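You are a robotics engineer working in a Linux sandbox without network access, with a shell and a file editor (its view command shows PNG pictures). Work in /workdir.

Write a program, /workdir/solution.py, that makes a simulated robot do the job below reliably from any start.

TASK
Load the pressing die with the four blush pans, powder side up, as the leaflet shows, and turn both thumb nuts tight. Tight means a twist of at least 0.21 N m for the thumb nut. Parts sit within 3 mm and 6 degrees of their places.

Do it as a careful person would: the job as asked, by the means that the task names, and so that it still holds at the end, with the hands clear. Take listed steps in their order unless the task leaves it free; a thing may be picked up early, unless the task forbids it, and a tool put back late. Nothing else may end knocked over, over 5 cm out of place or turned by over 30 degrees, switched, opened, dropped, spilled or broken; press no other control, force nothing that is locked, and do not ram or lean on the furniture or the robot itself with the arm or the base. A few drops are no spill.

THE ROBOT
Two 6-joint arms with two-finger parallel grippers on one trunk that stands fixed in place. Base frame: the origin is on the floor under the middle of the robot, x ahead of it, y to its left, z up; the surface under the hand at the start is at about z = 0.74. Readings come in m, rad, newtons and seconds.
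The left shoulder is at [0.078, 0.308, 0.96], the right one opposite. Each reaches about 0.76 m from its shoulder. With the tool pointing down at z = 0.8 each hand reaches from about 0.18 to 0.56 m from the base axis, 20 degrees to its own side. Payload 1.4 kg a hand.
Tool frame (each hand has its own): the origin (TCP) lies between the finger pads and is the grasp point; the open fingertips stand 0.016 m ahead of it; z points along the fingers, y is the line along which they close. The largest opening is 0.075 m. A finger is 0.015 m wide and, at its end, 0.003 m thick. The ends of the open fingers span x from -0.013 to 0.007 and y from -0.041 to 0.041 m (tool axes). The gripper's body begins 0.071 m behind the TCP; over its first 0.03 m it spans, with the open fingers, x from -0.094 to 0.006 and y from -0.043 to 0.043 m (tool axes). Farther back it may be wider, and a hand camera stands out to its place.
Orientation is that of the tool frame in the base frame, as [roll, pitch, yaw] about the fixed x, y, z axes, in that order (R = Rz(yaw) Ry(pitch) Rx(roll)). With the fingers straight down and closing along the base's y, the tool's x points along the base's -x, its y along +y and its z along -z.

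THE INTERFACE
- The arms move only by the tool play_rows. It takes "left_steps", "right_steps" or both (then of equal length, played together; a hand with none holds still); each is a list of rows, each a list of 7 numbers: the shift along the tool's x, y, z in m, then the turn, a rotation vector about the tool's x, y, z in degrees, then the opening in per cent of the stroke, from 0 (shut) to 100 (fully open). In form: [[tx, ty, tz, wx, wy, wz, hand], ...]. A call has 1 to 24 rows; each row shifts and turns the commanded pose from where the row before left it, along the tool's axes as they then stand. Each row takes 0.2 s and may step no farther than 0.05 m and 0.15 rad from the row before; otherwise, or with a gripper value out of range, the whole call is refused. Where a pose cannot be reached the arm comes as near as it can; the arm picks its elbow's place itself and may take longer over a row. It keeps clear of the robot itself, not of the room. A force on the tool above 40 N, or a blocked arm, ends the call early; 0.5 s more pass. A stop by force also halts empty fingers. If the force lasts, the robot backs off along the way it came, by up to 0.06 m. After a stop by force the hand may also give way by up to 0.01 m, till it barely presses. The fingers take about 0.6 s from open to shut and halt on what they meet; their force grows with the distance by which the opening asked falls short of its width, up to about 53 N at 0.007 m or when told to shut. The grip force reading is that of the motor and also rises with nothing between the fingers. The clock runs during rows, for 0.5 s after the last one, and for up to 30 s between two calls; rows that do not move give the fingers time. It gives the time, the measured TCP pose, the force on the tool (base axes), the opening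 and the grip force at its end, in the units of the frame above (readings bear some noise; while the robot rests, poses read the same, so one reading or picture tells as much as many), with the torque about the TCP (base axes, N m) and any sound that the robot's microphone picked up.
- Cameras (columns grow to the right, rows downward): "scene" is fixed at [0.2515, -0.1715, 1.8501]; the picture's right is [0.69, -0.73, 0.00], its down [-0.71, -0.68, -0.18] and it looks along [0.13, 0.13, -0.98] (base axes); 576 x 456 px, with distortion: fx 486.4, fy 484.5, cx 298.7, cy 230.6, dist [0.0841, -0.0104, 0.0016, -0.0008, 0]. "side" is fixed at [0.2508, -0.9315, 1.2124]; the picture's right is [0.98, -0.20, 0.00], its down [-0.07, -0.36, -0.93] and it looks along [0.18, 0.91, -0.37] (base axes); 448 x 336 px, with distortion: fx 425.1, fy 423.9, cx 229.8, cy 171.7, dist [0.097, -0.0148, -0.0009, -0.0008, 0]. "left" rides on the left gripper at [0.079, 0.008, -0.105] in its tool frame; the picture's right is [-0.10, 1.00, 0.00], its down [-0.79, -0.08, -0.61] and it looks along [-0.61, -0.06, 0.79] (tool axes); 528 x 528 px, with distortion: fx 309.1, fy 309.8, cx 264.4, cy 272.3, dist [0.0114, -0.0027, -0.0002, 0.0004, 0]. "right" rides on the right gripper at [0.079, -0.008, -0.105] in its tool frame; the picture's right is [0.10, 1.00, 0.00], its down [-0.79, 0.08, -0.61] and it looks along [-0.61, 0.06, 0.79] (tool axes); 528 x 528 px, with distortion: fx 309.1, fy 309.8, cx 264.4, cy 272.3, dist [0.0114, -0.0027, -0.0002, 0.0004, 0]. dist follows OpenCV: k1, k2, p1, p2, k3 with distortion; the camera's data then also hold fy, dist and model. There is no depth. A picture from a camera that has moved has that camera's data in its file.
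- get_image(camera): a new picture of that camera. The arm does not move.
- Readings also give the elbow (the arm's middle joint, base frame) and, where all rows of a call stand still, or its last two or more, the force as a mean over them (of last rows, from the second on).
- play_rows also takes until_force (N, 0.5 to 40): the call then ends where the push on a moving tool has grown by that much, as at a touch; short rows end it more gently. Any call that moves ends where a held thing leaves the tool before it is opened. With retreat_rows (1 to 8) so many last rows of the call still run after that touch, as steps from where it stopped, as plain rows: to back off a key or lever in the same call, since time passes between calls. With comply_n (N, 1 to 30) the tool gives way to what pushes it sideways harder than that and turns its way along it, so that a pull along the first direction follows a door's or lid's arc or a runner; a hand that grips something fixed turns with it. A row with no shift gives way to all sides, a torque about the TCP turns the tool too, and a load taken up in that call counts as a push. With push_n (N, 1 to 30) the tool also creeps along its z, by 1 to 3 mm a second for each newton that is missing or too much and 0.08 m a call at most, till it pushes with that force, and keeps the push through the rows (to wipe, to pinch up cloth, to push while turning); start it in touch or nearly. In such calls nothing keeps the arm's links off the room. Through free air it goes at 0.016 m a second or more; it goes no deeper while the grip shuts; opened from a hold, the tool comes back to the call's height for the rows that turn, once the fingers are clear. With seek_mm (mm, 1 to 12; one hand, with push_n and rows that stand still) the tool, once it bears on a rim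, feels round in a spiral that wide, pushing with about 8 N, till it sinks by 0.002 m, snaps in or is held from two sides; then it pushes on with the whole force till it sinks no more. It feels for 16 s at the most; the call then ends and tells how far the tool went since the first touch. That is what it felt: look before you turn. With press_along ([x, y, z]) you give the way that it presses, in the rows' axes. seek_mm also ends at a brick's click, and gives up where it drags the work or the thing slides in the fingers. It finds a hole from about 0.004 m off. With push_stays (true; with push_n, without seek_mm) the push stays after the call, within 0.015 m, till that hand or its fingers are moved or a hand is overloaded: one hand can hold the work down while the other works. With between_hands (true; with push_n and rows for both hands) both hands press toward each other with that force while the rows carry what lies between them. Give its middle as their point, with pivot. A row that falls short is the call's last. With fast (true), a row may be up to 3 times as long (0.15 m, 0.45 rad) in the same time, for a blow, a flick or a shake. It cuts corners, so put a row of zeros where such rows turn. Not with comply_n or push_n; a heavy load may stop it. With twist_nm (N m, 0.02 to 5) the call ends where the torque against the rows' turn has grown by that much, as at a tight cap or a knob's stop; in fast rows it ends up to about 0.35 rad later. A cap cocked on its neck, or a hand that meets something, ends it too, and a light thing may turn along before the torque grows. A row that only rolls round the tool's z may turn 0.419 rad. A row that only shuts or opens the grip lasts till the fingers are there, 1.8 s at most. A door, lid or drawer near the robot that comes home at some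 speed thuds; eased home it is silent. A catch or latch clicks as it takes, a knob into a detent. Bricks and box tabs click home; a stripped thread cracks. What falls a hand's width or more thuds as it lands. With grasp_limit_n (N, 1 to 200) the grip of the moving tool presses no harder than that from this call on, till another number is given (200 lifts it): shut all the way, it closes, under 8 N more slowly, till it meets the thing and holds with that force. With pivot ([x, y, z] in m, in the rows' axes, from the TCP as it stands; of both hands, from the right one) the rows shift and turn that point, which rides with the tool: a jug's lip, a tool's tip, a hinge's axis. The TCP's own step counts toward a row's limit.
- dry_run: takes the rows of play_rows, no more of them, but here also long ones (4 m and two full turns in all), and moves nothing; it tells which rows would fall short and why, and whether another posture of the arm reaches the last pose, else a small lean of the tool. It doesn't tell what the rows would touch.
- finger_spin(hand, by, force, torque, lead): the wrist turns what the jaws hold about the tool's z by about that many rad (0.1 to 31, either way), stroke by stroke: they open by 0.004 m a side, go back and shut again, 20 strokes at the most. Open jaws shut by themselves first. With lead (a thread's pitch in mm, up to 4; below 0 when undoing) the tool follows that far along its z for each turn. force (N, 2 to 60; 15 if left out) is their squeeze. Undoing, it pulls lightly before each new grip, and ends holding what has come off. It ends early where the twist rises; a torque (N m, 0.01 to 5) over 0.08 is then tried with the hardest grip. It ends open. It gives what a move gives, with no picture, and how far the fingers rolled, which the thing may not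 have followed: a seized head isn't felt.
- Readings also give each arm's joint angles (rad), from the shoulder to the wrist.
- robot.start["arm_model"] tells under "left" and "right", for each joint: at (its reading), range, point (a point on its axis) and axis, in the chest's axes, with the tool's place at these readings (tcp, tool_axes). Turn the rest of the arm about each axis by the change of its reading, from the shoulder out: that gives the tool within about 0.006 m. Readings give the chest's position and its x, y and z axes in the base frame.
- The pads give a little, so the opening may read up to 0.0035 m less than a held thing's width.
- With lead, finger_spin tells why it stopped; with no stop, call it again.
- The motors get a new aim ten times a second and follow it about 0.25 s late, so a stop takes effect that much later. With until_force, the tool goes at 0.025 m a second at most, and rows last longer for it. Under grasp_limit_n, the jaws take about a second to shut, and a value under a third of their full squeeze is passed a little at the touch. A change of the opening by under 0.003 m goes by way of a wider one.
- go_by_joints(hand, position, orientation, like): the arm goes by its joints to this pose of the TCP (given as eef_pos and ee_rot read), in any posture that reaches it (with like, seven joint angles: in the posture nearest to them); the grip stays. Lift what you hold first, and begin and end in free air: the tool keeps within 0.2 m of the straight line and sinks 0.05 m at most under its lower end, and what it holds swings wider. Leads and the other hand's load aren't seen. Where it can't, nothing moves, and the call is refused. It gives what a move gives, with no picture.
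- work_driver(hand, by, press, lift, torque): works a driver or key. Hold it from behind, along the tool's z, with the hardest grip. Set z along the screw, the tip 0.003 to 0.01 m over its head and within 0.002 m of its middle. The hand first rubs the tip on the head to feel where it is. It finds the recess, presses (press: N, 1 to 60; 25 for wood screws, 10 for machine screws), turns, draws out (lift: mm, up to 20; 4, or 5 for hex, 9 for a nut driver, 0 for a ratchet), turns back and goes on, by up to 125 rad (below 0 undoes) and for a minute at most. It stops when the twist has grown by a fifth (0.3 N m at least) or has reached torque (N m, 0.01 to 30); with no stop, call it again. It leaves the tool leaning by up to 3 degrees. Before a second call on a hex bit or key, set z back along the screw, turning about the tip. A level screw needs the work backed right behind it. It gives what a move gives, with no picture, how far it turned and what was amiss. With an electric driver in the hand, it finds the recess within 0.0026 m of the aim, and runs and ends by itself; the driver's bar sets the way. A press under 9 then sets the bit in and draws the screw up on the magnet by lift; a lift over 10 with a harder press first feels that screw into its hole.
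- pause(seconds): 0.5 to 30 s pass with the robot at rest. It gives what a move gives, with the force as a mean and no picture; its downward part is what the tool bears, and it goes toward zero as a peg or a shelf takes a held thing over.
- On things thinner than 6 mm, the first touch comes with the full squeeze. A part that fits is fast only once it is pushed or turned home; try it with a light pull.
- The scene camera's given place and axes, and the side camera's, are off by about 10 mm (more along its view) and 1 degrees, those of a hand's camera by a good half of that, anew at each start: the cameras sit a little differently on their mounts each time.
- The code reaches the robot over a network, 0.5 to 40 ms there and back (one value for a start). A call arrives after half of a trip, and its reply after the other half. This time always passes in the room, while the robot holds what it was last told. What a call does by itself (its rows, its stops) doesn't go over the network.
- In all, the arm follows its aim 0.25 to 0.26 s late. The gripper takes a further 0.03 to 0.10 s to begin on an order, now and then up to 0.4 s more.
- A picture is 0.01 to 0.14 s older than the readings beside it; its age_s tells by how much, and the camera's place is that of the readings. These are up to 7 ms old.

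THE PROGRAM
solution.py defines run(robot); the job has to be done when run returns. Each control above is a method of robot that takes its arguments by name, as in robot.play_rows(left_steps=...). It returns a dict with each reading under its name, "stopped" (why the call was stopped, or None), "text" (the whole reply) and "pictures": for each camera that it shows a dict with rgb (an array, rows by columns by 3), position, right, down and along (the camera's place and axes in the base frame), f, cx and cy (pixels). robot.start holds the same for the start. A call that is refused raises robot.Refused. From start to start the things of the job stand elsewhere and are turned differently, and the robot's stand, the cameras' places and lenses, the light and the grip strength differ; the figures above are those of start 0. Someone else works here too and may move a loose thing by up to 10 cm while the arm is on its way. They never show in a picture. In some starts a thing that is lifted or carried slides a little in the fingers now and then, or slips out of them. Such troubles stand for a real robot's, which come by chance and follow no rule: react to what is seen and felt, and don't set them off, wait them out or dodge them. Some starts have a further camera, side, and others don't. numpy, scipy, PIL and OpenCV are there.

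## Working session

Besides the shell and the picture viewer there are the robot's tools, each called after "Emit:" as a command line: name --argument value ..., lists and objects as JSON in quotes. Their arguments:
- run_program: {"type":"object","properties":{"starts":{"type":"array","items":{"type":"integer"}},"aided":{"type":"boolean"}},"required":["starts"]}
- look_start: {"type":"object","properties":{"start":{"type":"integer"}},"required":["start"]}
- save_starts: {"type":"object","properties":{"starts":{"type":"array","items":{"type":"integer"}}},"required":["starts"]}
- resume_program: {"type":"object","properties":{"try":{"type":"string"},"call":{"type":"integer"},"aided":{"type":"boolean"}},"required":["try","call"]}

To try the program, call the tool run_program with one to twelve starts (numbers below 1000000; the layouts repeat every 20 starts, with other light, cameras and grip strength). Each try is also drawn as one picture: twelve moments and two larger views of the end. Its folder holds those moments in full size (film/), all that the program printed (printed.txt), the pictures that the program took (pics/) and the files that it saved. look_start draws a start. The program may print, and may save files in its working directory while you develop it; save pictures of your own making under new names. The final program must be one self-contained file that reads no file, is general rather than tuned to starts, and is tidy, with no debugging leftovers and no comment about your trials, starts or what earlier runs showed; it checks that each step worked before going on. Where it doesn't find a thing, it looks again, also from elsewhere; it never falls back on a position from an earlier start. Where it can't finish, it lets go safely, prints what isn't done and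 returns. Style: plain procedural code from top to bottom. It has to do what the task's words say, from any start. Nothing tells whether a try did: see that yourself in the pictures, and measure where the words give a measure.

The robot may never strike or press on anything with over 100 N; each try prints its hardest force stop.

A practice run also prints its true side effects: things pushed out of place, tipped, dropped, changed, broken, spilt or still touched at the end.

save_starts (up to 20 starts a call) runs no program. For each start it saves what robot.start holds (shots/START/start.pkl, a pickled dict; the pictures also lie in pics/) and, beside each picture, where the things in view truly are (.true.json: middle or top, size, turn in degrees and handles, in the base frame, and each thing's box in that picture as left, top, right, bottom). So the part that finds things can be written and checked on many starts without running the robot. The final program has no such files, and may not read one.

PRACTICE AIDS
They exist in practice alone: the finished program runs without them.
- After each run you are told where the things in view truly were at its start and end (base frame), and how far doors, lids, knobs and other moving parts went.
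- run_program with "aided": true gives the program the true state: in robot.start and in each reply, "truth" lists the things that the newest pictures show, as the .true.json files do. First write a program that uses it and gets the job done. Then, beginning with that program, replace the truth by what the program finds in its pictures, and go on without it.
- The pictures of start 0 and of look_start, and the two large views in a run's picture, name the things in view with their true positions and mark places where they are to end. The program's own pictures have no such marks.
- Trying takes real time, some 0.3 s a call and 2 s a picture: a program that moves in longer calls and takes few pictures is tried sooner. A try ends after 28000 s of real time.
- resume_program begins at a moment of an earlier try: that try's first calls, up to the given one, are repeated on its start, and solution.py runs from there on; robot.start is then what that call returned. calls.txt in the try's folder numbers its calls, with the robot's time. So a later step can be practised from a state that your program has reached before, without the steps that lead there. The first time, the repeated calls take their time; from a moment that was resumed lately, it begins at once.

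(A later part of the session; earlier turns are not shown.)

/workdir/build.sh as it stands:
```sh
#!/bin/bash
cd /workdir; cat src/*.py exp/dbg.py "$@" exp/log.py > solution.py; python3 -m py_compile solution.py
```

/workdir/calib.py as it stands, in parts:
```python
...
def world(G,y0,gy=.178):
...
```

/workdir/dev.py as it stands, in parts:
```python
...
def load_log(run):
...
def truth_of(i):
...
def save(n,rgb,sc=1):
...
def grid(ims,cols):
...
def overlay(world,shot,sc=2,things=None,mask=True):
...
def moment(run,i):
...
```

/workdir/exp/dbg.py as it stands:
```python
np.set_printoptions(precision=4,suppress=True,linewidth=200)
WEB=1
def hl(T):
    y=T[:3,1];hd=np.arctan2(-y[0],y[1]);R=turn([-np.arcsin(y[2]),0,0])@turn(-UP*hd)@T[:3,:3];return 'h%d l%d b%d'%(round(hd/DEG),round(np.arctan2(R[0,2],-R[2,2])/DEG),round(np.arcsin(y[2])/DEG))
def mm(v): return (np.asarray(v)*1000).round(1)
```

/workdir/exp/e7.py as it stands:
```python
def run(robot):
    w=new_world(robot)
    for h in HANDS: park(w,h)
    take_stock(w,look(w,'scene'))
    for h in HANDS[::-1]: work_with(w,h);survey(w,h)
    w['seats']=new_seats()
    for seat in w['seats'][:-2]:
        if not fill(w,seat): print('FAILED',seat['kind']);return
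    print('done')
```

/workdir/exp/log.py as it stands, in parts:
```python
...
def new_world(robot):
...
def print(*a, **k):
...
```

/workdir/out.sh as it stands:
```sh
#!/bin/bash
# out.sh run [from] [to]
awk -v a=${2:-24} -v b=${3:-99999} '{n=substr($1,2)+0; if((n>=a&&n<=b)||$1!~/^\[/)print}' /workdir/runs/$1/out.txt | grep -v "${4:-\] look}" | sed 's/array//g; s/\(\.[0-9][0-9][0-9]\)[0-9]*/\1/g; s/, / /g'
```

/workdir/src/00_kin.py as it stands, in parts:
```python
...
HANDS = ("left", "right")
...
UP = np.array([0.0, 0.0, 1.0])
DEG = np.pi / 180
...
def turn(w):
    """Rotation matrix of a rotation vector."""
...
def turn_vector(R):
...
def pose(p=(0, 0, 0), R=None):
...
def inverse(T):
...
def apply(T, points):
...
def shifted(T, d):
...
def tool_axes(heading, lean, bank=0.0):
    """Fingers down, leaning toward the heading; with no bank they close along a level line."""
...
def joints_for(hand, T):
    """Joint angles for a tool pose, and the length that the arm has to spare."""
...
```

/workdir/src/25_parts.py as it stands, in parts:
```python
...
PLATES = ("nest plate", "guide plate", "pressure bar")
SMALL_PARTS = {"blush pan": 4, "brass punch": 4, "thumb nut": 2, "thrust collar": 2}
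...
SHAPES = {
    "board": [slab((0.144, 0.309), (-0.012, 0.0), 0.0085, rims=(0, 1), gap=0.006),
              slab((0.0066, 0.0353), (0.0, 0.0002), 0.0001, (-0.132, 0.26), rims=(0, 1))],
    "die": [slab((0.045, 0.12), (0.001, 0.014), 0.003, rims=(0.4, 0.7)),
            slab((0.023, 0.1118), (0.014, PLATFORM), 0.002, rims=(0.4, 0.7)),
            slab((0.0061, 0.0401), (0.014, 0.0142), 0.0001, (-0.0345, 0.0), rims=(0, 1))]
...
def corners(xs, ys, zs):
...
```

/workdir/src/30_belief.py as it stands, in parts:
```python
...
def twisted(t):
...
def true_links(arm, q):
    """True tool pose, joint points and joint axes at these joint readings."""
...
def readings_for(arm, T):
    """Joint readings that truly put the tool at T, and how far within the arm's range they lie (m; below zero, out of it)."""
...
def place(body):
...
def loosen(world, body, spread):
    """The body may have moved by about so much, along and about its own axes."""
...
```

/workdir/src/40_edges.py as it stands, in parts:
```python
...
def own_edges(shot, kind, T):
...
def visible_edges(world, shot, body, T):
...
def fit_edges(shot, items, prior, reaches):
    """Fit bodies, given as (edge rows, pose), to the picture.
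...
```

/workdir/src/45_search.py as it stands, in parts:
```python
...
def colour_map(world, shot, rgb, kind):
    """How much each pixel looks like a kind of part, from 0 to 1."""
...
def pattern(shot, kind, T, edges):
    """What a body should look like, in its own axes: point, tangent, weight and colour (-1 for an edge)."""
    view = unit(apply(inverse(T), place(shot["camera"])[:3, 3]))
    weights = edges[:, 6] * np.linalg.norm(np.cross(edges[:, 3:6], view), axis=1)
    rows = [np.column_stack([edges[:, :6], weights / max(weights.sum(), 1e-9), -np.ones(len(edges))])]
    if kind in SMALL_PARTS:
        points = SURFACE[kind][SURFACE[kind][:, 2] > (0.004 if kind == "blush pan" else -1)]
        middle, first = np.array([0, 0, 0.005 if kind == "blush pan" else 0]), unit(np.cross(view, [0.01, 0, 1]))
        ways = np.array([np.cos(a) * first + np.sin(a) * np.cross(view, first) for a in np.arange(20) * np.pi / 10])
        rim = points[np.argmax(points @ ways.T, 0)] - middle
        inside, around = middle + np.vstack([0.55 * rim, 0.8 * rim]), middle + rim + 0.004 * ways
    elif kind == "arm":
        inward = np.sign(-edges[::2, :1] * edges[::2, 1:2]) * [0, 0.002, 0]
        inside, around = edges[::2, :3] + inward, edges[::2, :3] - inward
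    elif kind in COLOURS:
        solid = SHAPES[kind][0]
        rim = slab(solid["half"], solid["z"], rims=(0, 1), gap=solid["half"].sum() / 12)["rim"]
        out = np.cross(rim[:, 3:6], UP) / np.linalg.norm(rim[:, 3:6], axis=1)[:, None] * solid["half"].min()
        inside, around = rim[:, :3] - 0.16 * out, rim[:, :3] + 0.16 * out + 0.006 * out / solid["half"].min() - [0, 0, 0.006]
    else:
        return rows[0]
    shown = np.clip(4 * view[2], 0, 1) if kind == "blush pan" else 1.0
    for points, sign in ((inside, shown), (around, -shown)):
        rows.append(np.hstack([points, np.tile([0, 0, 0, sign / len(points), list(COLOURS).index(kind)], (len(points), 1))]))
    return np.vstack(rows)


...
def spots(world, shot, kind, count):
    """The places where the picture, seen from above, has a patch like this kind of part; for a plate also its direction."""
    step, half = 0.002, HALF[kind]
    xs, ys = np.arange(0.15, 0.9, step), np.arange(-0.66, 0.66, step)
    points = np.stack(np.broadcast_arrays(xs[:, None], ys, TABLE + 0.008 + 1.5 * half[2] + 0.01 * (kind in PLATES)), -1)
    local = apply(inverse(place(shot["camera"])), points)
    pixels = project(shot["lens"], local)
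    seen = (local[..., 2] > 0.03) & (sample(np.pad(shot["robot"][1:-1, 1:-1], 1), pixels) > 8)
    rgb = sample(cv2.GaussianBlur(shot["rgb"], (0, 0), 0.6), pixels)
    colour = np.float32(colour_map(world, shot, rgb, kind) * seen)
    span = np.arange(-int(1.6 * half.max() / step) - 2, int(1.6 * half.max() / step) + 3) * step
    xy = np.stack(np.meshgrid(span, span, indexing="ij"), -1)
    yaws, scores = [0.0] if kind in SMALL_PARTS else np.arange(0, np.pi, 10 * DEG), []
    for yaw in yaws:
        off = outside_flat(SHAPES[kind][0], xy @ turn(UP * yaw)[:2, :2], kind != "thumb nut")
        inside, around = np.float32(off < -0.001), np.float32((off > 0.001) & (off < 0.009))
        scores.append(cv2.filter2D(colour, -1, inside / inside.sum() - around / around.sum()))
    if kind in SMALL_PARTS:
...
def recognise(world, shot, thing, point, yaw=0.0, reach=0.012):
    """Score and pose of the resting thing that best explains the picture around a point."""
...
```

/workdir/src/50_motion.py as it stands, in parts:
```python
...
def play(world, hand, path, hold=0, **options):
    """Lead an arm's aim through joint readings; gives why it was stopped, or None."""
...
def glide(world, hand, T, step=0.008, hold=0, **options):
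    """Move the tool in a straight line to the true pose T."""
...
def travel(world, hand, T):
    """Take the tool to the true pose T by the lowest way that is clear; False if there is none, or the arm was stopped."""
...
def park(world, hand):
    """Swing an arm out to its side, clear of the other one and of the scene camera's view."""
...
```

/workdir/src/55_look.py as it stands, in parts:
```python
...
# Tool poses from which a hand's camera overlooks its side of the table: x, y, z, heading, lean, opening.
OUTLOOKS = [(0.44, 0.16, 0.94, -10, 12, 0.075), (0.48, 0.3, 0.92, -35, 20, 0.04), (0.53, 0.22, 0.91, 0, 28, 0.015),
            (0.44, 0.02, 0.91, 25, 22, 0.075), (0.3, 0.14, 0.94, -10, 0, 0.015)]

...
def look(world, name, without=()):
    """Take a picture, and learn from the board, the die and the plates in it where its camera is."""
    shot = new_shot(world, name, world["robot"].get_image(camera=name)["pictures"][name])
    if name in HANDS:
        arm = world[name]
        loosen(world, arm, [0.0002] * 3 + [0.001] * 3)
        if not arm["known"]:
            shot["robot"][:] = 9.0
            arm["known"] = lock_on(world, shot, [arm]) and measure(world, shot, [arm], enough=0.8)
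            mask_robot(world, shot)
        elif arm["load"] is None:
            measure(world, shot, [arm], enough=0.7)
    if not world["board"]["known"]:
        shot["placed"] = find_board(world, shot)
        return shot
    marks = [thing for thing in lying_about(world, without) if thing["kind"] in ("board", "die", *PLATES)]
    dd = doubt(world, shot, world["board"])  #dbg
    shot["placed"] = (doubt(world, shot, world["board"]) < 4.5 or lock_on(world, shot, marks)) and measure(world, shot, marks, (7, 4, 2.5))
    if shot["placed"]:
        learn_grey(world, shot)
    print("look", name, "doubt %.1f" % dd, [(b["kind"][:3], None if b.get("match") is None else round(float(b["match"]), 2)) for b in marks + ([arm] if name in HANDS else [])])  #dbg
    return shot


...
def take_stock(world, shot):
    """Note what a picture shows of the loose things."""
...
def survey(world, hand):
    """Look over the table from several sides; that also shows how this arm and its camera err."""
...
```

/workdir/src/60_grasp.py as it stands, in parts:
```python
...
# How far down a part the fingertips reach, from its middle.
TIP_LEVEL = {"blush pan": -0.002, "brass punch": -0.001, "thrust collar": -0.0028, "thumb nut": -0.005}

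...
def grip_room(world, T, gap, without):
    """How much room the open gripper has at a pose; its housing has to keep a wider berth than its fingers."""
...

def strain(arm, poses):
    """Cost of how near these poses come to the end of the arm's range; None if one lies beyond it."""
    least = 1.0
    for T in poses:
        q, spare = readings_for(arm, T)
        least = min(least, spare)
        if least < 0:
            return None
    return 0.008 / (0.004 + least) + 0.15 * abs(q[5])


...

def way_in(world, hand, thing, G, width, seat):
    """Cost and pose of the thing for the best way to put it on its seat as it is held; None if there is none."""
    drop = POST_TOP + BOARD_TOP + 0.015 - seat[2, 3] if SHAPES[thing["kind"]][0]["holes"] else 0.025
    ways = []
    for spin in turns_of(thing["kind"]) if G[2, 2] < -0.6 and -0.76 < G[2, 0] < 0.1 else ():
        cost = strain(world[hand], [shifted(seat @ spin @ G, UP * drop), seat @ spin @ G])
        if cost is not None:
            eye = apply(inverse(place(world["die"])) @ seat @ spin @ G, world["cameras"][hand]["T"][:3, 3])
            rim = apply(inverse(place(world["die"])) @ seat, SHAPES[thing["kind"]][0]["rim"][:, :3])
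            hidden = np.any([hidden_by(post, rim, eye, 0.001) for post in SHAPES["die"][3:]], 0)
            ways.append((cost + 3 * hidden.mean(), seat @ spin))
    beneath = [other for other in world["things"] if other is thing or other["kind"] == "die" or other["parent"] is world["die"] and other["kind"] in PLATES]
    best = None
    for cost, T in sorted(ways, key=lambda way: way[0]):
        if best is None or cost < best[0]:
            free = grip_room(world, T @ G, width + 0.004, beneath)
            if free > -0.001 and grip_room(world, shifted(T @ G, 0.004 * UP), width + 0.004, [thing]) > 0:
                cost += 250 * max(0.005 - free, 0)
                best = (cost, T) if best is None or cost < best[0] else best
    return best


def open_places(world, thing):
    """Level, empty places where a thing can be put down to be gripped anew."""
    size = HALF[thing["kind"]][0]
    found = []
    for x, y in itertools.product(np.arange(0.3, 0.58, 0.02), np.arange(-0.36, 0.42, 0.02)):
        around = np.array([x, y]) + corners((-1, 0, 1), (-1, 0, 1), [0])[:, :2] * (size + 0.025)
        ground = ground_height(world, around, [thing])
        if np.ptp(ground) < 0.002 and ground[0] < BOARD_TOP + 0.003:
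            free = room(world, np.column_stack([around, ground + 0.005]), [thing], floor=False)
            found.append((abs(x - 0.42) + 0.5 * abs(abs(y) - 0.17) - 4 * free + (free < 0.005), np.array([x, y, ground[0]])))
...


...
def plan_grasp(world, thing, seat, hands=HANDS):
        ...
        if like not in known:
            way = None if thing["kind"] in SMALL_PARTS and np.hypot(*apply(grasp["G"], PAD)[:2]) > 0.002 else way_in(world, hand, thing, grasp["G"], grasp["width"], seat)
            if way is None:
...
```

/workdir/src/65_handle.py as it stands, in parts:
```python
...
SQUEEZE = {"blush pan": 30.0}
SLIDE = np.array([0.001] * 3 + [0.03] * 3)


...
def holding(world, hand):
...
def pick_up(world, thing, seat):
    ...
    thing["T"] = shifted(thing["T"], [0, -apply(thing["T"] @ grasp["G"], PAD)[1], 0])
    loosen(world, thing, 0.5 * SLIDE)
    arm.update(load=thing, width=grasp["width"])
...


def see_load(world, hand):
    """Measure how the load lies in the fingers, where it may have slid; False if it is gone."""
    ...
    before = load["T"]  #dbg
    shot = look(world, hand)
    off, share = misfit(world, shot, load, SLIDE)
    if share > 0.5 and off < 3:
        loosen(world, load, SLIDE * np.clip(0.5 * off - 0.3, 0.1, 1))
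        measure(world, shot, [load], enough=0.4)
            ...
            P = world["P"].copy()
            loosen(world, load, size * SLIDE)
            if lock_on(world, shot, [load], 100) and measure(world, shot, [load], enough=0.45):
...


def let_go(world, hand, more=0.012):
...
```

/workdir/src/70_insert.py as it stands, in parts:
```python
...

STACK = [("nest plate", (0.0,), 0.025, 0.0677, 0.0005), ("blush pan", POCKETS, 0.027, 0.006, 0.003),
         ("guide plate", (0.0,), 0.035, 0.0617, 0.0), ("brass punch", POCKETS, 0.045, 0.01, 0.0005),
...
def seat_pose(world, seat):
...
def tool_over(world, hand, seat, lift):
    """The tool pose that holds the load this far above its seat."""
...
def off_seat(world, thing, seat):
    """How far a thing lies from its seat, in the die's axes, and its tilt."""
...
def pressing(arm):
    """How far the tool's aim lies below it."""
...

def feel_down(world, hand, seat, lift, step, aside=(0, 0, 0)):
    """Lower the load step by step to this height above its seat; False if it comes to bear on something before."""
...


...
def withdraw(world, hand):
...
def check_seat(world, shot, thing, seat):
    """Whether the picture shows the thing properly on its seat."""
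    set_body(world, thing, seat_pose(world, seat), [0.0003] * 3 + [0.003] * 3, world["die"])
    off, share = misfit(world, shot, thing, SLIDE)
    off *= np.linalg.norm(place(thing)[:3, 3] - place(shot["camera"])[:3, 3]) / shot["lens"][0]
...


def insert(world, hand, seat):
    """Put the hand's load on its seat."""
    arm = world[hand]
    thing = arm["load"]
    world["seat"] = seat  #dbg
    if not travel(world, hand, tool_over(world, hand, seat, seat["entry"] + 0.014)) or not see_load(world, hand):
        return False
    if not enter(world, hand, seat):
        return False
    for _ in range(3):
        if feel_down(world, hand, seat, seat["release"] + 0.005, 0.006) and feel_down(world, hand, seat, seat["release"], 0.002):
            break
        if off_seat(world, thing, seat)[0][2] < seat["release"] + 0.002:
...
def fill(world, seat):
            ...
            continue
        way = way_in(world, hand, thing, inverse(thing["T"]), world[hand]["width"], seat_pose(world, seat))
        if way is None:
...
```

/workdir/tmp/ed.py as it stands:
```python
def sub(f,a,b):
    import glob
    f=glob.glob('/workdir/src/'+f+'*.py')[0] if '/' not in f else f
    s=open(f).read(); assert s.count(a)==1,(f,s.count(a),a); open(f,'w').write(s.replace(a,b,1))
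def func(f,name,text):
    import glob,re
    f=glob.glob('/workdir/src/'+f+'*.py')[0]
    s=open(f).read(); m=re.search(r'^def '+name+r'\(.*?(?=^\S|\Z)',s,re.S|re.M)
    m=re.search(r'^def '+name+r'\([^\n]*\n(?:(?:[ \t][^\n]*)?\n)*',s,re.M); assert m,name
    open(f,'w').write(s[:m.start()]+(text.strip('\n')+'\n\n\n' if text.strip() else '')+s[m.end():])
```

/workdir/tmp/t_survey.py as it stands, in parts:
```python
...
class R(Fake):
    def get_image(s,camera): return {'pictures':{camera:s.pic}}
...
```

```bash
cd /workdir && ./out.sh 012_start10 0 | sed 's/\. / /g; s/\.\]/]/g; s/step //'
```

```text
[2] zero aim [-0 -0 -0] at [1.1 -0.8 0.9] q [-2 1 -5 4 0 -2] lag [2 -1 5 -4 -0 2]
[3] zero aim [-0 -0 -0] at [1.1 -0.8 0.8] q [-2 1 -5 3 0 -2] lag [2 -1 5 -3 -0 2]
[4] zero aim [-0 -0 -0] at [1.1 -0.8 0.8] q [-2 1 -5 3 0 -2] lag [2 -1 5 -3 -0 2]
[5] zero aim [-0 -0 -0] at [1.1 -0.8 0.8] q [-2 1 -5 3 0 -2] lag [2 -1 5 -3 -0 2]
[6] aim [-0 0.4 -0 ] at [0.9 -0.2 1 ] q [-1 1 -6 4 1 -1] lag [2 -0 5 -4 -0 2]
[7] aim [-0 0.8 -0 ] at [1.1 -0.3 0.4] q [-1 2 -6 3 0 -3] lag [3 -1 3 -2 1 4]
[8] aim [0 1.2 -0 ] at [1.1 -0.3 0.5] q [-1 2 -6 3 0 -3] lag [4 0 2 -2 1 5]
[9] aim [0 1.6 -0 ] at [0.7 0.5 0.9] q [0 2 -7 4 1 1] lag [3 1 2 -2 1 2]
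[10] aim [0 2 -0] at [0.7 0.5 0.9] q [0 2 -7 4 1 1] lag [3 2 0 -2 1 3]
[11] aim [0 2.4 -0 ] at [0.1 1.1 0.4] q [2 2 -4 2 2 2] lag [2 3 -3 1 0 2]
[12] aim [0 2.8 -0 ] at [0.7 1.5 1.4] q [2 1 -6 2 0 0] lag [3 4 -3 2 2 4]
[13] aim [0 2.4 -0 ] at [0.7 1.5 1.4] q [2 1 -6 2 0 0] lag [3 4 -1 1 2 4]
[14] aim [0 2 -0] at [0.9 1.2 1.3] q [1 3 -10 5 1 2] lag [2 1 3 -3 1 2]
[15] aim [0 1.6 -0 ] at [0.9 1.2 1.3] q [1 3 -10 5 1 2] lag [2 0 4 -3 0 1]
[16] aim [0 1.2 -0 ] at [0.9 1.2 1.3] q [1 3 -10 5 1 2] lag [1 -0 6 -4 -0 0]
[17] aim [0 0.8 -0 ] at [0.7 -0.1 -0.1] q [-0 3 -4 2 2 2] lag [2 -1 2 -1 -1 -0]
[18] aim [0 0.4 -0 ] at [0.7 -0.1 -0.1] q [-0 3 -4 2 2 2] lag [1 -2 3 -2 -1 -1]
[19] aim [0 0 -0] at [0.5 -0.6 -0.5] q [-2 2 -3 2 -0 -0] lag [2 -2 3 -2 0 0]
[20] aim [0.4 -0 -0 ] at [0.5 -0.6 -0.5] q [-2 2 -3 2 -0 -0] lag [1 -1 0 -1 0 0]
[21] aim [0.8 -0 -0 ] at [0.5 -0.6 -0.5] q [-2 2 -3 2 -0 -0] lag [1 0 -2 0 0 -0]
[22] aim [1.2 -0 -0 ] at [1.2 -0.5 -0.2] q [-2 2 -2 -1 1 0] lag [1 2 -5 4 -1 -2]
[23] aim [1.6 -0 -0 ] at [1.2 -0.5 -0.1] q [-2 2 -2 -1 1 0] lag [0 4 -7 5 -2 -2]
[24] aim [2 -0 -0] at [2.8 0 0.8] q [-2 6 -12 3 1 1] lag [0 1 0 2 -2 -3]
[25] aim [2.4 -0 -0 ] at [2.9 0 0.8] q [-3 6 -12 3 1 1] lag [0 2 -1 3 -2 -3]
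[26] aim [2.8 -0 -0 ] at [2.9 0 0.8] q [-3 6 -12 3 1 1] lag [-0 4 -4 4 -2 -3]
[27] aim [2.4 -0 -0 ] at [2.9 0 0.8] q [-3 6 -12 3 1 1] lag [0 2 -1 3 -2 -3]
[28] aim [2 -0 -0] at [2.9 0 0.8] q [-3 6 -12 3 1 1] lag [0 1 1 2 -2 -3]
[29] aim [1.6 -0 -0 ] at [2.9 0 0.8] q [-3 6 -12 3 1 1] lag [1 -1 3 1 -1 -2]
[30] aim [1.2 -0 0 ] at [3 0 0.8] q [-3 7 -13 3 1 1] lag [2 -2 6 -0 -1 -2]
[31] aim [0.8 -0 0 ] at [2 -0.6 -0.7] q [-3 7 -9 2 2 1] lag [2 -4 4 -0 -2 -2]
[32] aim [0.4 -0 0 ] at [1.2 -0.7 -0.5] q [-2 4 -4 1 2 2] lag [2 -2 2 -0 -2 -2]
[33] aim [0 -0 0] at [1.1 -0.8 -0.5] q [-2 3 -3 1 2 2] lag [2 -3 3 -1 -2 -2]
[34] aim [0 -0 -0.8] at [-0.1 -1 -1.9] q [-2 1 5 -5 -1 -1] lag [2 -0 -4 2 1 1]
[35] aim [0 -0 -1.6] at [0.1 -0.6 -2 ] q [-1 3 3 -4 -0 -0] lag [1 -1 0 -1 0 0]
[36] aim [0 -0 -2.4] at [0.1 -0.6 -2 ] q [-1 3 3 -4 -0 -0] lag [1 -0 2 -4 0 0]
[37] aim [0 -0 -3.2] at [-0.4 -1 -3.3] q [-2 2 10 -10 -1 -0] lag [2 2 -3 -1 1 0]
[38] aim [0 -0 -4] at [-0.3 -0.6 -3.5] q [-1 3 9 -10 -0 0] lag [1 1 0 -3 0 -0]
[39] aim [0 -0 -4.8] at [0.4 -0.7 -4.2] q [-2 4 12 -17 -1 -0] lag [2 2 -1 0 1 0]
[40] aim [0 -0 -5.6] at [0.3 -0.7 -4.4] q [-2 5 9 -14 0 1] lag [2 1 3 -5 -0 -1]
```

```bash
cd /workdir && cat > exp/e8.py <<'E'
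def run(robot):
    w=new_world(robot);h='right';arm=w[h]
    for k in HANDS: park(w,k)
    take_stock(w,look(w,'scene'));survey(w,h)
    T=pose([0.53,-0.0,0.86],tool_axes(35*DEG,25*DEG))
    travel(w,h,T);look(w,h)
    for d in ([0,.0004,0],[0,-.0004,0],[.0004,0,0],[-.0004,0,0],[0,0,-.0008]):
        for k in range(7): play(w,h,[joints_for(h,shifted(arm['aim'],d))[0]]);robot.get_image(camera=h)
E
./build.sh exp/e8.py
cat > tmp/t_true.py <<'E'
exec(open('/workdir/dev.py').read())
run=sys.argv[1];log,snaps=load_log(run);idx=sorted(snaps)[-36:]
w0,s0=moment(run,idx[0]);h='right'
marks=[w0[k] for k in ('board','die',*PLATES)]
T=place(w0['die']);rows=[]
for b in marks:
    r=visible_edges(w0,s0,b,place(b));D=inverse(T)@place(b);rows.append(np.hstack([apply(D,r[:,:3]),r[:,3:6]@D[:3,:3].T,r[:,6:]]))
rows=np.vstack(rows);A0=w0[h]['T'];G=T;base=None
for i in idx:
    w,s=moment(run,i);s['camera']=s0['camera']
    for _ in range(2): G=G@twisted(fit_edges(s,[(rows,G)],np.eye(6)*1e-4,(4,2.5))[0][0])
    A=T@inverse(G)@A0
    if base is None: base=(A,w[h]['read'],w[h]['aim'])
    print(i,'aim',mm((w[h]['aim']-base[2])[:3,3]),'read',mm((w[h]['read']-base[1])[:3,3]),'true',mm((A-base[0])[:3,3]),'rot read',mm(turn_vector(w[h]['read'][:3,:3]@base[1][:3,:3].T)),'true',mm(turn_vector(A[:3,:3]@base[0][:3,:3].T)))
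E
```

```text
(no output)
```

Emit:
run_program --starts '[10]'

```text
start 10: the program ran to its end; ended at 61 s after 85 calls; force stops 0; side effects: none; picture: runs/013_start10/film.png
truly, at the start (base frame, m): nest plate middle [0.55, 0.352, 0.763], turned 0.0 degrees; guide plate middle [0.55, 0.268, 0.767], turned 0.0 degrees; pressure bar middle [0.65, 0.09, 0.766], turned -90.0 degrees; blush pan middle [0.259, -0.087, 0.745], turned -70.0 degrees; brass punch middle [0.594, -0.138, 0.765], turned 125.0 degrees; blush pan middle [0.316, 0.029, 0.745], turned 90.0 degrees; brass punch middle [0.417, -0.094, 0.765], turned 24.0 degrees; blush pan middle [0.446, -0.21, 0.757], turned -165.0 degrees; brass punch middle [0.652, -0.26, 0.753], turned -45.0 degrees; blush pan middle [0.528, -0.178, 0.757], turned -15.0 degrees; brass punch middle [0.471, -0.072, 0.765], turned 11.0 degrees; thrust collar middle [0.408, 0.169, 0.757], turned -140.0 degrees; thrust collar middle [0.33, 0.216, 0.745], turned -1.0 degrees; thumb nut middle [0.533, -0.091, 0.76], turned 92.0 degrees; thumb nut middle [0.411, 0.002, 0.76], turned 12.0 degrees; pink face cloth middle [0.256, -0.615, 0.761], its own corners [[0.233, -0.526, 0.743], [0.288, -0.619, 0.743], [0.258, -0.723, 0.743], [0.162, -0.572, 0.743]], 33% lying open
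truly, at the end (base frame, m): nest plate middle [0.55, 0.352, 0.763], turned 0.0 degrees; guide plate middle [0.55, 0.268, 0.767], turned 0.0 degrees; pressure bar middle [0.65, 0.09, 0.766], turned -90.0 degrees; blush pan middle [0.259, -0.087, 0.745], turned -70.0 degrees; brass punch middle [0.594, -0.138, 0.765], turned 125.0 degrees; blush pan middle [0.316, 0.029, 0.745], turned 90.0 degrees; brass punch middle [0.417, -0.094, 0.765], turned 24.0 degrees; blush pan middle [0.446, -0.21, 0.757], turned -165.0 degrees; brass punch middle [0.652, -0.26, 0.753], turned -45.0 degrees; blush pan middle [0.528, -0.178, 0.757], turned -15.0 degrees; brass punch middle [0.471, -0.072, 0.765], turned 11.0 degrees; thrust collar middle [0.408, 0.169, 0.757], turned -140.0 degrees; thrust collar middle [0.33, 0.216, 0.745], turned -1.0 degrees; thumb nut middle [0.533, -0.091, 0.76], turned 92.0 degrees; thumb nut middle [0.411, 0.002, 0.76], turned 12.0 degrees; die base middle [0.545, 0.09, 0.797], turned -90.0 degrees
[15] look right doubt 3.3 [('boa', 0.96), ('die', 0.82), ('nes', 0.98), ('gui', 0.97), ('pre', 0.98), ('arm', 0.98)] cpu 12
```

```bash
cd /workdir && OMP_NUM_THREADS=1 python3 tmp/t_true.py 013_start10 | sed 's/\. / /g; s/\.\]/]/g; s/  */ /g; s/\[ /[/g'
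```

```text
15 aim [0 0 0] read [0 0 0] true [0 0 0] rot read [0 0 0] true [0 0 0]
17 aim [0 0.4 -0 ] read [0.6 1.2 -0.4] true [0.7 1 -0.5] rot read [0 0 0] true [0.9 -1.5 1.1]
19 aim [0 0.8 -0 ] read [0.6 1.2 -0.3] true [0.8 1.1 -0.6] rot read [0 0 0] true [1.1 -1.8 1.5]
21 aim [0 1.2 -0 ] read [0.7 1.2 -0.3] true [0.7 1.1 -0.5] rot read [0 0 0] true [1 -1.5 1.5]
23 aim [0 1.6 -0 ] read [0.7 1.3 -0.3] true [0.8 1.1 -0.5] rot read [0 0 0] true [1.1 -1.6 1.5]
25 aim [0 2 -0] read [1.5 2.6 0.3] true [1.5 2.3 -0.6] rot read [2.4 -1.9 1.5] true [1.6 -2.9 2.4]
27 aim [0 2.4 -0 ] read [1.5 2.6 0.1] true [1.5 2.4 -0.6] rot read [1.9 -1.1 1.5] true [1.6 -2.9 2.6]
29 aim [0 2.8 -0 ] read [1.1 3.6 0 ] true [1.4 3.2 -0.5] rot read [1.6 -3.8 1.5] true [2.3 -3.5 4.5]
31 aim [0 2.4 -0 ] read [1.3 3.4 0 ] true [1.4 3.2 -0.5] rot read [1.6 -3.8 1.5] true [2.2 -3.7 4.4]
33 aim [0 2 -0] read [1.3 3.4 0 ] true [1.4 3.3 -0.5] rot read [1.6 -3.8 1.5] true [2.2 -3.6 4.4]
35 aim [0 1.6 -0 ] read [0.8 1.8 -1.5] true [2.5 3.8 -1 ] rot read [-0.4 2.1 2.5] true [6.9 -9.9 10.8]
37 aim [0 1.2 -0 ] read [0.8 1.8 -1.6] true [2.4 3.8 -1.1] rot read [-0.4 2.1 2.5] true [7.4 -11 10.4]
39 aim [0 0.8 -0 ] read [0.8 1.8 -1.6] true [2.5 3.9 -1.2] rot read [-0.4 2.1 2.5] true [7.6 -10.6 10.1]
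41 aim [0 0.4 -0 ] read [1.1 1.1 -1.7] true [2.5 3.8 -1.2] rot read [-0.4 2.1 0.5] true [7.4 -9.7 9.7]
43 aim [0 0 -0] read [1.1 1.1 -1.7] true [2.5 3.8 -1 ] rot read [-0.4 2.1 0.5] true [6.9 -10.1 10 ]
45 aim [0.4 0 -0 ] read [1.1 1.1 -1.7] true [2.5 3.8 -1.4] rot read [-0.4 2.1 0.5] true [8 -11.3 10.2]
47 aim [0.8 0 -0 ] read [1 1 -1.7] true [2.5 3.8 -0.9] rot read [-0.4 2.1 0.5] true [6.7 -9.8 10.1]
49 aim [1.2 0 -0 ] read [1 1 -1.6] true [2.5 3.8 -1 ] rot read [-0.4 2.1 0.5] true [7 -10 10.4]
51 aim [1.6 0 -0 ] read [2 1.3 -0.9] true [0.9 2.9 -1.4] rot read [-0.7 -0.5 -0.5] true [0.8 -2 4.8]
53 aim [2 0 -0] read [2.9 1.8 0 ] true [1.8 3.5 -0 ] rot read [1 -3 -0.5] true [1.6 -3.4 4.4]
55 aim [2.4 0 -0 ] read [2.9 1.8 0 ] true [1.8 3.5 0 ] rot read [1 -3 -0.5] true [1.5 -3.5 4.3]
57 aim [2.8 0 -0 ] read [3.9 1.4 0.5] true [2.3 3.3 0.2] rot read [1 -3 -0.5] true [1 -3.8 4.9]
59 aim [2.4 0 -0 ] read [3.9 1.4 0.5] true [2.4 3.3 0.1] rot read [1 -3 -0.5] true [1.1 -4 5.1]
61 aim [2 0 -0] read [2.4 1 -2.2] true [3.6 3.9 -1.9] rot read [-2.4 1.9 -0.5] true [7.1 -10.2 10.9]
63 aim [1.6 0 -0 ] read [2.4 1 -2.3] true [3.6 3.9 -1.9] rot read [-2.4 1.9 -0.5] true [7.1 -10.3 10.5]
65 aim [1.2 0 -0 ] read [1.3 0 -2.4] true [2.2 3.2 0.1] rot read [-3.6 3.6 -0.5] true [-1.4 -9.6 15.5]
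67 aim [0.8 0 -0 ] read [1.3 -0.1 -2.4] true [2.6 3.4 1.5] rot read [-3.6 3.6 -0.5] true [-5.2 -2.7 16.9]
69 aim [0.4 0 0 ] read [0.6 0.1 -2.6] true [0.5 2.8 6.4] rot read [-3.6 3.6 -0.5] true [-18.4 1.8 10 ]
71 aim [0 0 0] read [0.4 0.3 -2.2] true [0.4 2.8 7.3] rot read [-3.6 3.6 1.5] true [-20.1 5.3 8.2]
73 aim [0 0 -0.8] read [0.1 0.5 -2.7] true [0.2 2.8 7.8] rot read [-3.6 3.6 1.5] true [-20.5 5.9 7 ]
75 aim [0 0 -1.6] read [-0.8 0.1 -4.2] true [-0.5 2.3 6.8] rot read [-4.8 5.2 1.5] true [-22.8 7.9 7.3]
77 aim [0 0 -2.4] read [-0.5 0.3 -4.1] true [0.6 2.7 6.9] rot read [-3.6 3.6 1.5] true [-21.5 11 10.1]
79 aim [0 0 -3.2] read [-0.2 -0.1 -5.3] true [-0.4 2.4 5.9] rot read [-3.6 3.6 1.5] true [-22.6 8.9 6.9]
81 aim [0 0 -4] read [0.1 0.1 -5.6] true [0.8 2.8 6.1] rot read [-3.6 3.6 1.5] true [-22 12.2 9.8]
83 aim [0 0 -4.8] read [0.1 0.1 -5.5] true [0.8 2.8 6.1] rot read [-3.6 3.6 1.5] true [-21.7 12 9.6]
85 aim [0 0 -5.6] read [-0.1 0.5 -7.7] true [0.5 2.9 4.2] rot read [-3.6 3.6 1.5] true [-21.9 8.2 7.6]
```

```bash
cd /workdir && python3 - <<'E'
s=open('tmp/t_true.py').read()
s=s.replace("for _ in range(2): G=G@twisted(fit_edges(s,[(rows,G)],np.eye(6)*1e-4,(4,2.5))[0][0])","""G=A0@inverse(true_links(w0[h],w[h]['q'])[0])@T
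    for _ in range(2): f=fit_edges(s,[(rows,G)],np.eye(6)*1e-4,(9,6,4,2.5));G=G@twisted(f[0][0])""").replace("print(i,","print(i,f[3].round(2),").replace(",'rot read',mm(turn_vector(w[h]['read'][:3,:3]@base[1][:3,:3].T)),'true',",",")
open('tmp/t_true.py','w').write(s)
E
OMP_NUM_THREADS=1 python3 tmp/t_true.py 013_start10 | sed 's/\. / /g; s/\.\]/]/g; s/  */ /g; s/\[ /[/g'
```

```text
15 [0.9] aim [0 0 0] read [0 0 0] true [0 0 0] [0 0 0]
17 [0.9] aim [0 0.4 -0 ] read [0.6 1.2 -0.4] true [0.7 1 -0.5] [0.9 -1.5 1.1]
19 [0.89] aim [0 0.8 -0 ] read [0.6 1.2 -0.3] true [0.8 1.1 -0.6] [1.1 -1.8 1.5]
21 [0.89] aim [0 1.2 -0 ] read [0.7 1.2 -0.3] true [0.7 1.1 -0.5] [1 -1.5 1.5]
23 [0.89] aim [0 1.6 -0 ] read [0.7 1.3 -0.3] true [0.8 1.1 -0.5] [1.1 -1.6 1.5]
25 [0.89] aim [0 2 -0] read [1.5 2.6 0.3] true [1.5 2.3 -0.6] [1.6 -2.9 2.5]
27 [0.88] aim [0 2.4 -0 ] read [1.5 2.6 0.1] true [1.5 2.4 -0.6] [1.6 -2.9 2.6]
29 [0.87] aim [0 2.8 -0 ] read [1.1 3.6 0 ] true [1.4 3.2 -0.5] [2.3 -3.5 4.5]
31 [0.88] aim [0 2.4 -0 ] read [1.3 3.4 0 ] true [1.4 3.2 -0.5] [2.3 -3.7 4.4]
33 [0.88] aim [0 2 -0] read [1.3 3.4 0 ] true [1.4 3.3 -0.5] [2.2 -3.6 4.4]
35 [0.86] aim [0 1.6 -0 ] read [0.8 1.8 -1.5] true [0.3 2.5 -2.8] [-0.6 1.4 4.7]
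37 [0.86] aim [0 1.2 -0 ] read [0.8 1.8 -1.6] true [0.3 2.5 -2.9] [-0.6 1.4 4.8]
39 [0.86] aim [0 0.8 -0 ] read [0.8 1.8 -1.6] true [0.3 2.5 -2.8] [-0.6 1.6 4.8]
41 [0.86] aim [0 0.4 -0 ] read [1.1 1.1 -1.7] true [0.3 2.5 -2.8] [-0.9 1.3 5.2]
43 [0.86] aim [0 0 -0] read [1.1 1.1 -1.7] true [0.2 2.5 -2.8] [-0.9 1.5 5.2]
45 [0.87] aim [0.4 0 -0 ] read [1.1 1.1 -1.7] true [0.2 2.4 -2.8] [-0.9 1.5 5.3]
47 [0.86] aim [0.8 0 -0 ] read [1 1 -1.7] true [0.3 2.4 -2.8] [-0.8 1.5 5.2]
49 [0.86] aim [1.2 0 -0 ] read [1 1 -1.6] true [0.2 2.4 -2.8] [-0.8 1.4 5.2]
51 [0.9] aim [1.6 0 -0 ] read [2 1.3 -0.9] true [0.8 2.9 -1.4] [0.8 -1.9 4.7]
53 [0.88] aim [2 0 -0] read [2.9 1.8 0 ] true [1.8 3.5 -0 ] [1.6 -3.4 4.4]
55 [0.87] aim [2.4 0 -0 ] read [2.9 1.8 0 ] true [1.8 3.5 0 ] [1.5 -3.5 4.3]
57 [0.89] aim [2.8 0 -0 ] read [3.9 1.4 0.5] true [2.3 3.3 0.2] [0.9 -3.8 4.9]
59 [0.89] aim [2.4 0 -0 ] read [3.9 1.4 0.5] true [2.4 3.3 0.1] [1 -4 5]
61 [0.89] aim [2 0 -0] read [2.4 1 -2.2] true [1.2 2.5 -3.1] [-2.3 2 5.4]
63 [0.88] aim [1.6 0 -0 ] read [2.4 1 -2.3] true [1.3 2.5 -3.1] [-2.3 2.1 5.4]
65 [0.88] aim [1.2 0 -0 ] read [1.3 0 -2.4] true [0.1 1.7 -3.7] [-3.6 4.2 5.6]
67 [0.89] aim [0.8 0 -0 ] read [1.3 -0.1 -2.4] true [0 1.7 -3.6] [-3.8 4.3 5.2]
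69 [0.88] aim [0.4 0 0 ] read [0.6 0.1 -2.6] true [-0.4 1.3 -4 ] [-3.8 5.2 5.4]
71 [0.88] aim [0 0 0] read [0.4 0.3 -2.2] true [-0.4 1.4 -3.9] [-3.8 4.3 5.3]
73 [0.88] aim [0 0 -0.8] read [0.1 0.5 -2.7] true [-0.5 1.3 -3.7] [-3.5 4.1 5.3]
75 [0.88] aim [0 0 -1.6] read [-0.8 0.1 -4.2] true [-1.1 0.9 -5.3] [-4.2 5.8 5.5]
77 [0.89] aim [0 0 -2.4] read [-0.5 0.3 -4.1] true [-0.8 1.1 -4.8] [-3.2 4.7 5.2]
79 [0.86] aim [0 0 -3.2] read [-0.2 -0.1 -5.3] true [-1 1 -6.4] [-3.5 4.9 5.6]
81 [0.88] aim [0 0 -4] read [0.1 0.1 -5.6] true [-0.6 1.2 -6 ] [-2.7 3.5 5.4]
83 [0.88] aim [0 0 -4.8] read [0.1 0.1 -5.5] true [-0.6 1.2 -6.1] [-2.6 3.5 5.4]
85 [0.87] aim [0 0 -5.6] read [-0.1 0.5 -7.7] true [-0.3 1.5 -8.2] [-2.2 1.7 5.6]
```

```bash
cd /workdir && export OMP_NUM_THREADS=1 && cat > tmp/t1.py <<'E'
exec(open('/workdir/dev.py').read())
run='011_start10';log,snaps=load_log(run);ims=[]
for i in sorted(snaps)[:4]:
    w,s=moment(run,i);t=w['tray']
    for p,y in spots(w,s,'tray',4):
        sc,T=recognise(w,s,t,p,y);print(i,s['name'],p,y,sc,None if T is None else T[:3,3])
        if sc>.5 and not t['known']: t.update(T=T,known=True)
    ims.append(overlay(w,s,1))
save('a',grid([ims[0],ims[2]],2))
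E
python3 tmp/t1.py
```

```text
3 scene [0.546  0.248  0.7742] 0.8726646259971648 0.18040446937084198 [0.533  0.2228 0.7926]
5 right [ 0.494  -0.302   0.7742] 1.3962634015954636 0.1313178539276123 [ 0.483  -0.2936  0.7695]
7 right [ 0.49   -0.36    0.7742] 1.3962634015954636 0.3281814754009247 [ 0.4896 -0.3648  0.7575]
7 right [0.568  0.23   0.7742] 1.2217304763960306 0.12802453339099884 [0.5659 0.1907 0.7916]
9 right [0.764  0.006  0.7742] 0.3490658503988659 0.1589421182870865 [ 0.7418 -0.0035  0.7895]
```

View /workdir/tmp/a.png

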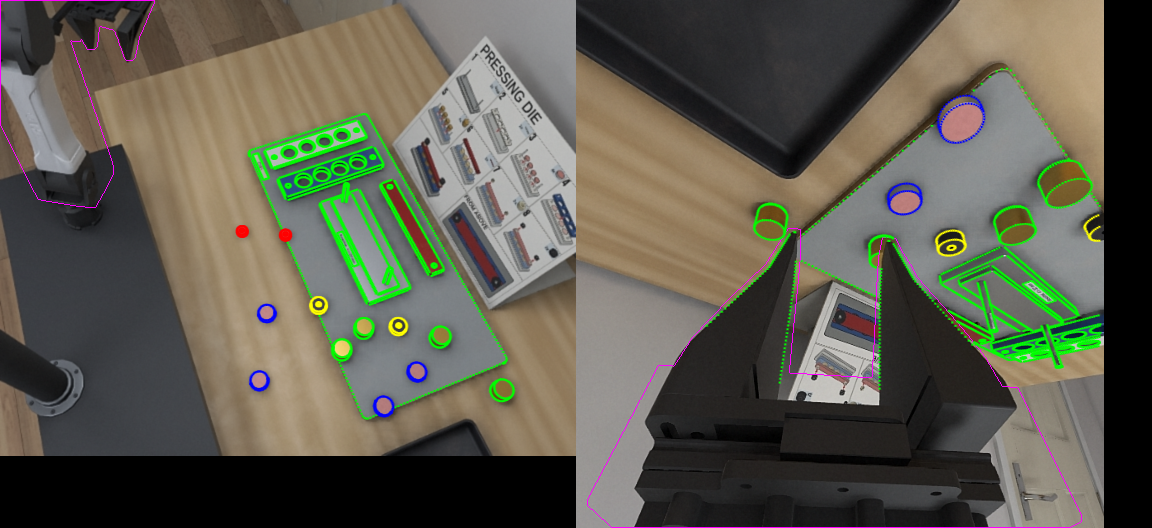

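```bash
cd /workdir && export OMP_NUM_THREADS=1 && python3 - <<'E'
exec(open('/workdir/dev.py').read())
for d in sorted(os.listdir('shots'),key=int):
    o=[(t['name'],t['centre'],t.get('size')) for t in truth_of(d) if t['name'] not in SHAPES and t['name']!='die base']
    if o: print(d,o)
E
```

```text
0 [('pink face cloth', [0.256, -0.765, 0.761], None)]
1 [('pink face cloth', [0.256, -0.665, 0.761], None)]
3 [('pink face cloth', [0.256, -0.665, 0.761], None)]
4 [('pink face cloth', [0.256, -0.765, 0.761], None)]
5 [('pink face cloth', [0.256, -0.565, 0.761], None)]
8 [('black sock tray', [0.485, -0.475, 0.757], [0.19, 0.18, 0.035])]
9 [('pink face cloth', [0.256, -0.615, 0.761], None)]
10 [('pink face cloth', [0.256, -0.615, 0.761], None)]
11 [('black sock tray', [0.485, -0.475, 0.757], [0.19, 0.18, 0.035])]
13 [('pink face cloth', [0.256, -0.665, 0.761], None)]
14 [('black sock tray', [0.485, -0.425, 0.757], [0.19, 0.18, 0.035])]
15 [('pink face cloth', [0.256, -0.565, 0.761], None)]
16 [('black sock tray', [0.485, -0.375, 0.757], [0.19, 0.18, 0.035])]
21 [('black sock tray', [0.485, -0.425, 0.757], [0.19, 0.18, 0.035])]
23 [('pink face cloth', [0.256, -0.665, 0.761], None)]
33 [('pink face cloth', [0.256, -0.665, 0.761], None)]
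39 [('black sock tray', [0.485, -0.425, 0.757], [0.19, 0.18, 0.035])]
1005 [('pink face cloth', [0.256, -0.565, 0.761], None)]
2013 [('pink face cloth', [0.256, -0.665, 0.761], None)]
```

```bash
cd /workdir && python3 - <<'E'
exec(open('tmp/ed.py').read())
sub('45','colour = np.float32(colour_map(world, shot, rgb, kind) * seen)','colour = np.float32(np.where(seen, colour_map(world, shot, rgb, kind), 0.4 * (kind == "tray")))')
sub('45','''        if kind in SMALL_PARTS:
            sunk''','''        if kind == "tray":
            score /= max(len(edges) / len(own_edges(shot, kind, T)), 0.4)
        if kind in SMALL_PARTS:
            sunk''')
sub('55','''OUTLOOKS = [(0.44, 0.16, 0.94, -10, 12, 0.075), (0.48, 0.3, 0.92, -35, 20, 0.04), (0.53, 0.22, 0.91, 0, 28, 0.015),
            (0.44, 0.02, 0.91, 25, 22, 0.075), (0.3, 0.14, 0.94, -10, 0, 0.015)]''','''OUTLOOKS = [(0.44, 0.16, 0.94, -10, 12, 0.075), (0.48, 0.3, 0.92, -35, 20, 0.04), (0.53, 0.22, 0.91, 0, 28, 0.015),
            (0.44, 0.02, 0.91, 25, 22, 0.075), (0.3, 0.14, 0.94, -10, 0, 0.015), (0.4, 0.36, 1.02, 0, 8, 0.075)]''')
sub('55','loosen(world, arm, [0.0002] * 3 + [0.001] * 3)','loosen(world, arm, [0.0005] * 3 + [0.0015] * 3)')
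sub('60','''    for x, y in itertools.product(np.arange(0.3, 0.58, 0.02), np.arange(-0.36, 0.42, 0.02)):
''','''    for x, y, _ in apply(place(world["board"]), corners(np.arange(-0.25, 0.03, 0.02), np.arange(-0.28, 0.29, 0.02), [0])):
''')
sub('60','''def strain(arm, poses):
    """Cost of how near these poses come to the end of the arm's range; None if one lies beyond it."""''','''def strain(arm, poses, margin=0.0):
    """Cost of how near these poses come to the end of the arm's range; None if one comes nearer than the margin."""''')
sub('60','''        if least < 0:
            return None
    return 0.008 / (0.004 + least)''','''        if least < margin:
            return None
    return 0.008 / (0.004 + least)''')
sub('60','def way_in(world, hand, thing, G, width, seat):','def way_in(world, hand, thing, G, width, seat, margin):')
sub('60','''if G[2, 2] < -0.6 and -0.76 < G[2, 0] < 0.1 else ():
        cost = strain(world[hand], [shifted(seat @ spin @ G, UP * drop), seat @ spin @ G])''','''if G[2, 2] < -0.6 and -0.73 + 30 * margin < G[2, 0] < 0.1 else ():
        cost = strain(world[hand], [shifted(seat @ spin @ G, UP * drop), seat @ spin @ G], margin)''')
sub('60','''if free > -0.001 and grip_room(world, shifted(T @ G, 0.004 * UP), width + 0.004, [thing]) > 0:''','''if free > margin - 0.001 and grip_room(world, shifted(T @ G, 0.004 * UP), width + 0.004, [thing]) > margin:''')
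sub('60','grasp["G"], grasp["width"], seat)','grasp["G"], grasp["width"], seat, 0.0005)')
sub('60','"blush pan": -0.002,','"blush pan": -0.001,')
sub('70','world[hand]["width"], seat_pose(world, seat))','world[hand]["width"], seat_pose(world, seat), -0.002)')
sub('65','''SLIDE = np.array([0.001] * 3 + [0.03] * 3)
''','''SLIDE = {kind: np.array([0.001] * 3 + ([0.03, 0.03, 0.0] if kind in SMALL_PARTS else [0.015, 0.04, 0.015])) for kind in SHAPES}
''')
s=open('src/65_handle.py').read()
s=s.replace('load, SLIDE)','load, slide_by)').replace('load, SLIDE *','load, slide_by *').replace('size * SLIDE','size * slide_by').replace('0.5 * SLIDE)','0.5 * SLIDE[thing["kind"]])').replace('''    shot = look(world, hand)
    off''','''    shot, slide_by = look(world, hand), SLIDE[load["kind"]]
    off''')
open('src/65_handle.py','w').write(s)
sub('70','thing, SLIDE)','thing, SLIDE[thing["kind"]])')
func('70','feel_down','')
func('70','wiggle','''
def rub(world, hand, T, radius, yaw):
    """Aim the tool at T by way of small circles, and of turns to and fro about the upright, pressing now more and now less."""
    path = []
    for k in range(1, 24):
        size = min(k / 14, (23 - k) / 4, 1)
        step = size * np.array([radius * np.cos(k), radius * np.sin(k), 0.0012 * (1 + np.sin(1.7 * k))])
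        path.append(readings_for(world[hand], pose(T[:3, 3] + step, turn(UP * size * yaw * np.sin(0.62 * k)) @ T[:3, :3]))[0])
    play(world, hand, path)
''')
func('70','enter','''
def lower(world, hand, seat):
    """Lower the load onto its seat, rubbing it in where it bears on a rim; False if it won't go."""
    arm, entry = world[hand], seat["entry"]
    bias, stuck = np.zeros(3), 0
    for attempt in range(6):
        glide(world, hand, shifted(tool_over(world, hand, seat, entry + 0.003), bias), 0.003, hold=1)
        for step in range(30):
            bearing = step > 0 and pressing(arm) > 0.0024
            if (step == 0 or bearing or not holding(world, hand)) and not see_load(world, hand):
                return False
            offset = off_seat(world, arm["load"], seat)[0]
            print(" low", attempt, step, mm(offset), "bias", mm(bias[:2]), "lag", mm((arm["read"] - arm["aim"])[:3, 3]), arm["force"].round())  #dbg
            if offset[2] < seat["release"] + (0.002 if bearing else 0.0007):
                return True
            bias = np.clip(bias - (0.6 if step == 0 or bearing else 0.3) * offset * [1, 1, 0], -0.002, 0.002)
            depth = min(offset[2], entry) - (0.004 if offset[2] > entry - 0.005 or bearing else 0.007)
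            T = shifted(tool_over(world, hand, seat, max(depth, seat["release"] - 0.0015)), bias)
            stuck = stuck + 1 if bearing else 0
            if stuck == 0:
                glide(world, hand, T, 0.002)
            elif stuck < 4:
                rub(world, hand, T, 0.001 + 0.001 * stuck, 0.008 * stuck * (seat["kind"] in PLATES))
            else:
                break
    return False
''')
func('70','insert','''
def insert(world, hand, seat):
    """Put the hand's load on its seat."""
    thing = world[hand]["load"]
    if not travel(world, hand, tool_over(world, hand, seat, seat["entry"] + 0.014)) or not see_load(world, hand):
        return False
    if not lower(world, hand, seat):
        return False
    let_go(world, hand, 0.008)
    withdraw(world, hand)
    return check_seat(world, look(world, hand, [thing]), thing, seat)
''')
sub('70','0.027, 0.006, 0.003)','0.027, 0.006, 0.002)')
E
./build.sh exp/e7.py
```

```text
(no output)
```

Emit:
run_program --starts '[10]'

```text
start 10: the program ran to its end; ended at 254 s after 160 calls; force stops 0; side effects: die pan is still touched; picture: runs/014_start10/film.png
truly, at the start (base frame, m): nest plate middle [0.55, 0.352, 0.763], turned 0.0 degrees; guide plate middle [0.55, 0.268, 0.767], turned 0.0 degrees; pressure bar middle [0.65, 0.09, 0.766], turned -90.0 degrees; blush pan middle [0.259, -0.087, 0.745], turned -70.0 degrees; brass punch middle [0.594, -0.138, 0.765], turned 125.0 degrees; blush pan middle [0.316, 0.029, 0.745], turned 90.0 degrees; brass punch middle [0.417, -0.094, 0.765], turned 24.0 degrees; blush pan middle [0.446, -0.21, 0.757], turned -165.0 degrees; brass punch middle [0.652, -0.26, 0.753], turned -45.0 degrees; blush pan middle [0.528,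 -0.178, 0.757], turned -15.0 degrees; brass punch middle [0.471, -0.072, 0.765], turned 11.0 degrees; thrust collar middle [0.408, 0.169, 0.757], turned -140.0 degrees; thrust collar middle [0.33, 0.216, 0.745], turned -1.0 degrees; thumb nut middle [0.533, -0.091, 0.76], turned 92.0 degrees; thumb nut middle [0.411, 0.002, 0.76], turned 12.0 degrees; pink face cloth middle [0.256, -0.615, 0.761], its own corners [[0.233, -0.526, 0.743], [0.288, -0.619, 0.743], [0.258, -0.723, 0.743], [0.162, -0.572, 0.743]], 33% lying open
truly, at the end (base frame, m): nest plate middle [0.545, 0.09, 0.777], turned -90.0 degrees; guide plate middle [0.55, 0.268, 0.767], turned 0.0 degrees; pressure bar middle [0.65, 0.09, 0.766], turned -90.0 degrees; blush pan middle [0.254, -0.076, 0.789], turned -70.0 degrees; brass punch middle [0.594, -0.138, 0.765], turned 125.0 degrees; blush pan middle [0.545, 0.153, 0.779], turned 161.0 degrees; brass punch middle [0.417, -0.094, 0.765], turned 24.0 degrees; blush pan middle [0.545, 0.069, 0.779], turned -145.0 degrees; brass punch middle [0.652, -0.26, 0.753], turned -45.0 degrees; blush pan middle [0.545, 0.111, 0.779], turned 14.0 degrees; brass punch middle [0.471, -0.072, 0.765], turned 11.0 degrees; thrust collar middle [0.408, 0.169, 0.757], turned -140.0 degrees; thrust collar middle [0.33, 0.216, 0.745], turned -1.0 degrees; thumb nut middle [0.533, -0.091, 0.76], turned 92.0 degrees; thumb nut middle [0.411, 0.002, 0.76], turned 12.0 degrees; pink face cloth middle [0.256, -0.615, 0.761], its own corners [[0.233, -0.526, 0.743], [0.288, -0.619, 0.743], [0.258, -0.723, 0.743], [0.162, -0.572, 0.743]], 33% lying open
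[160] FAILED blush pan cpu 33
```

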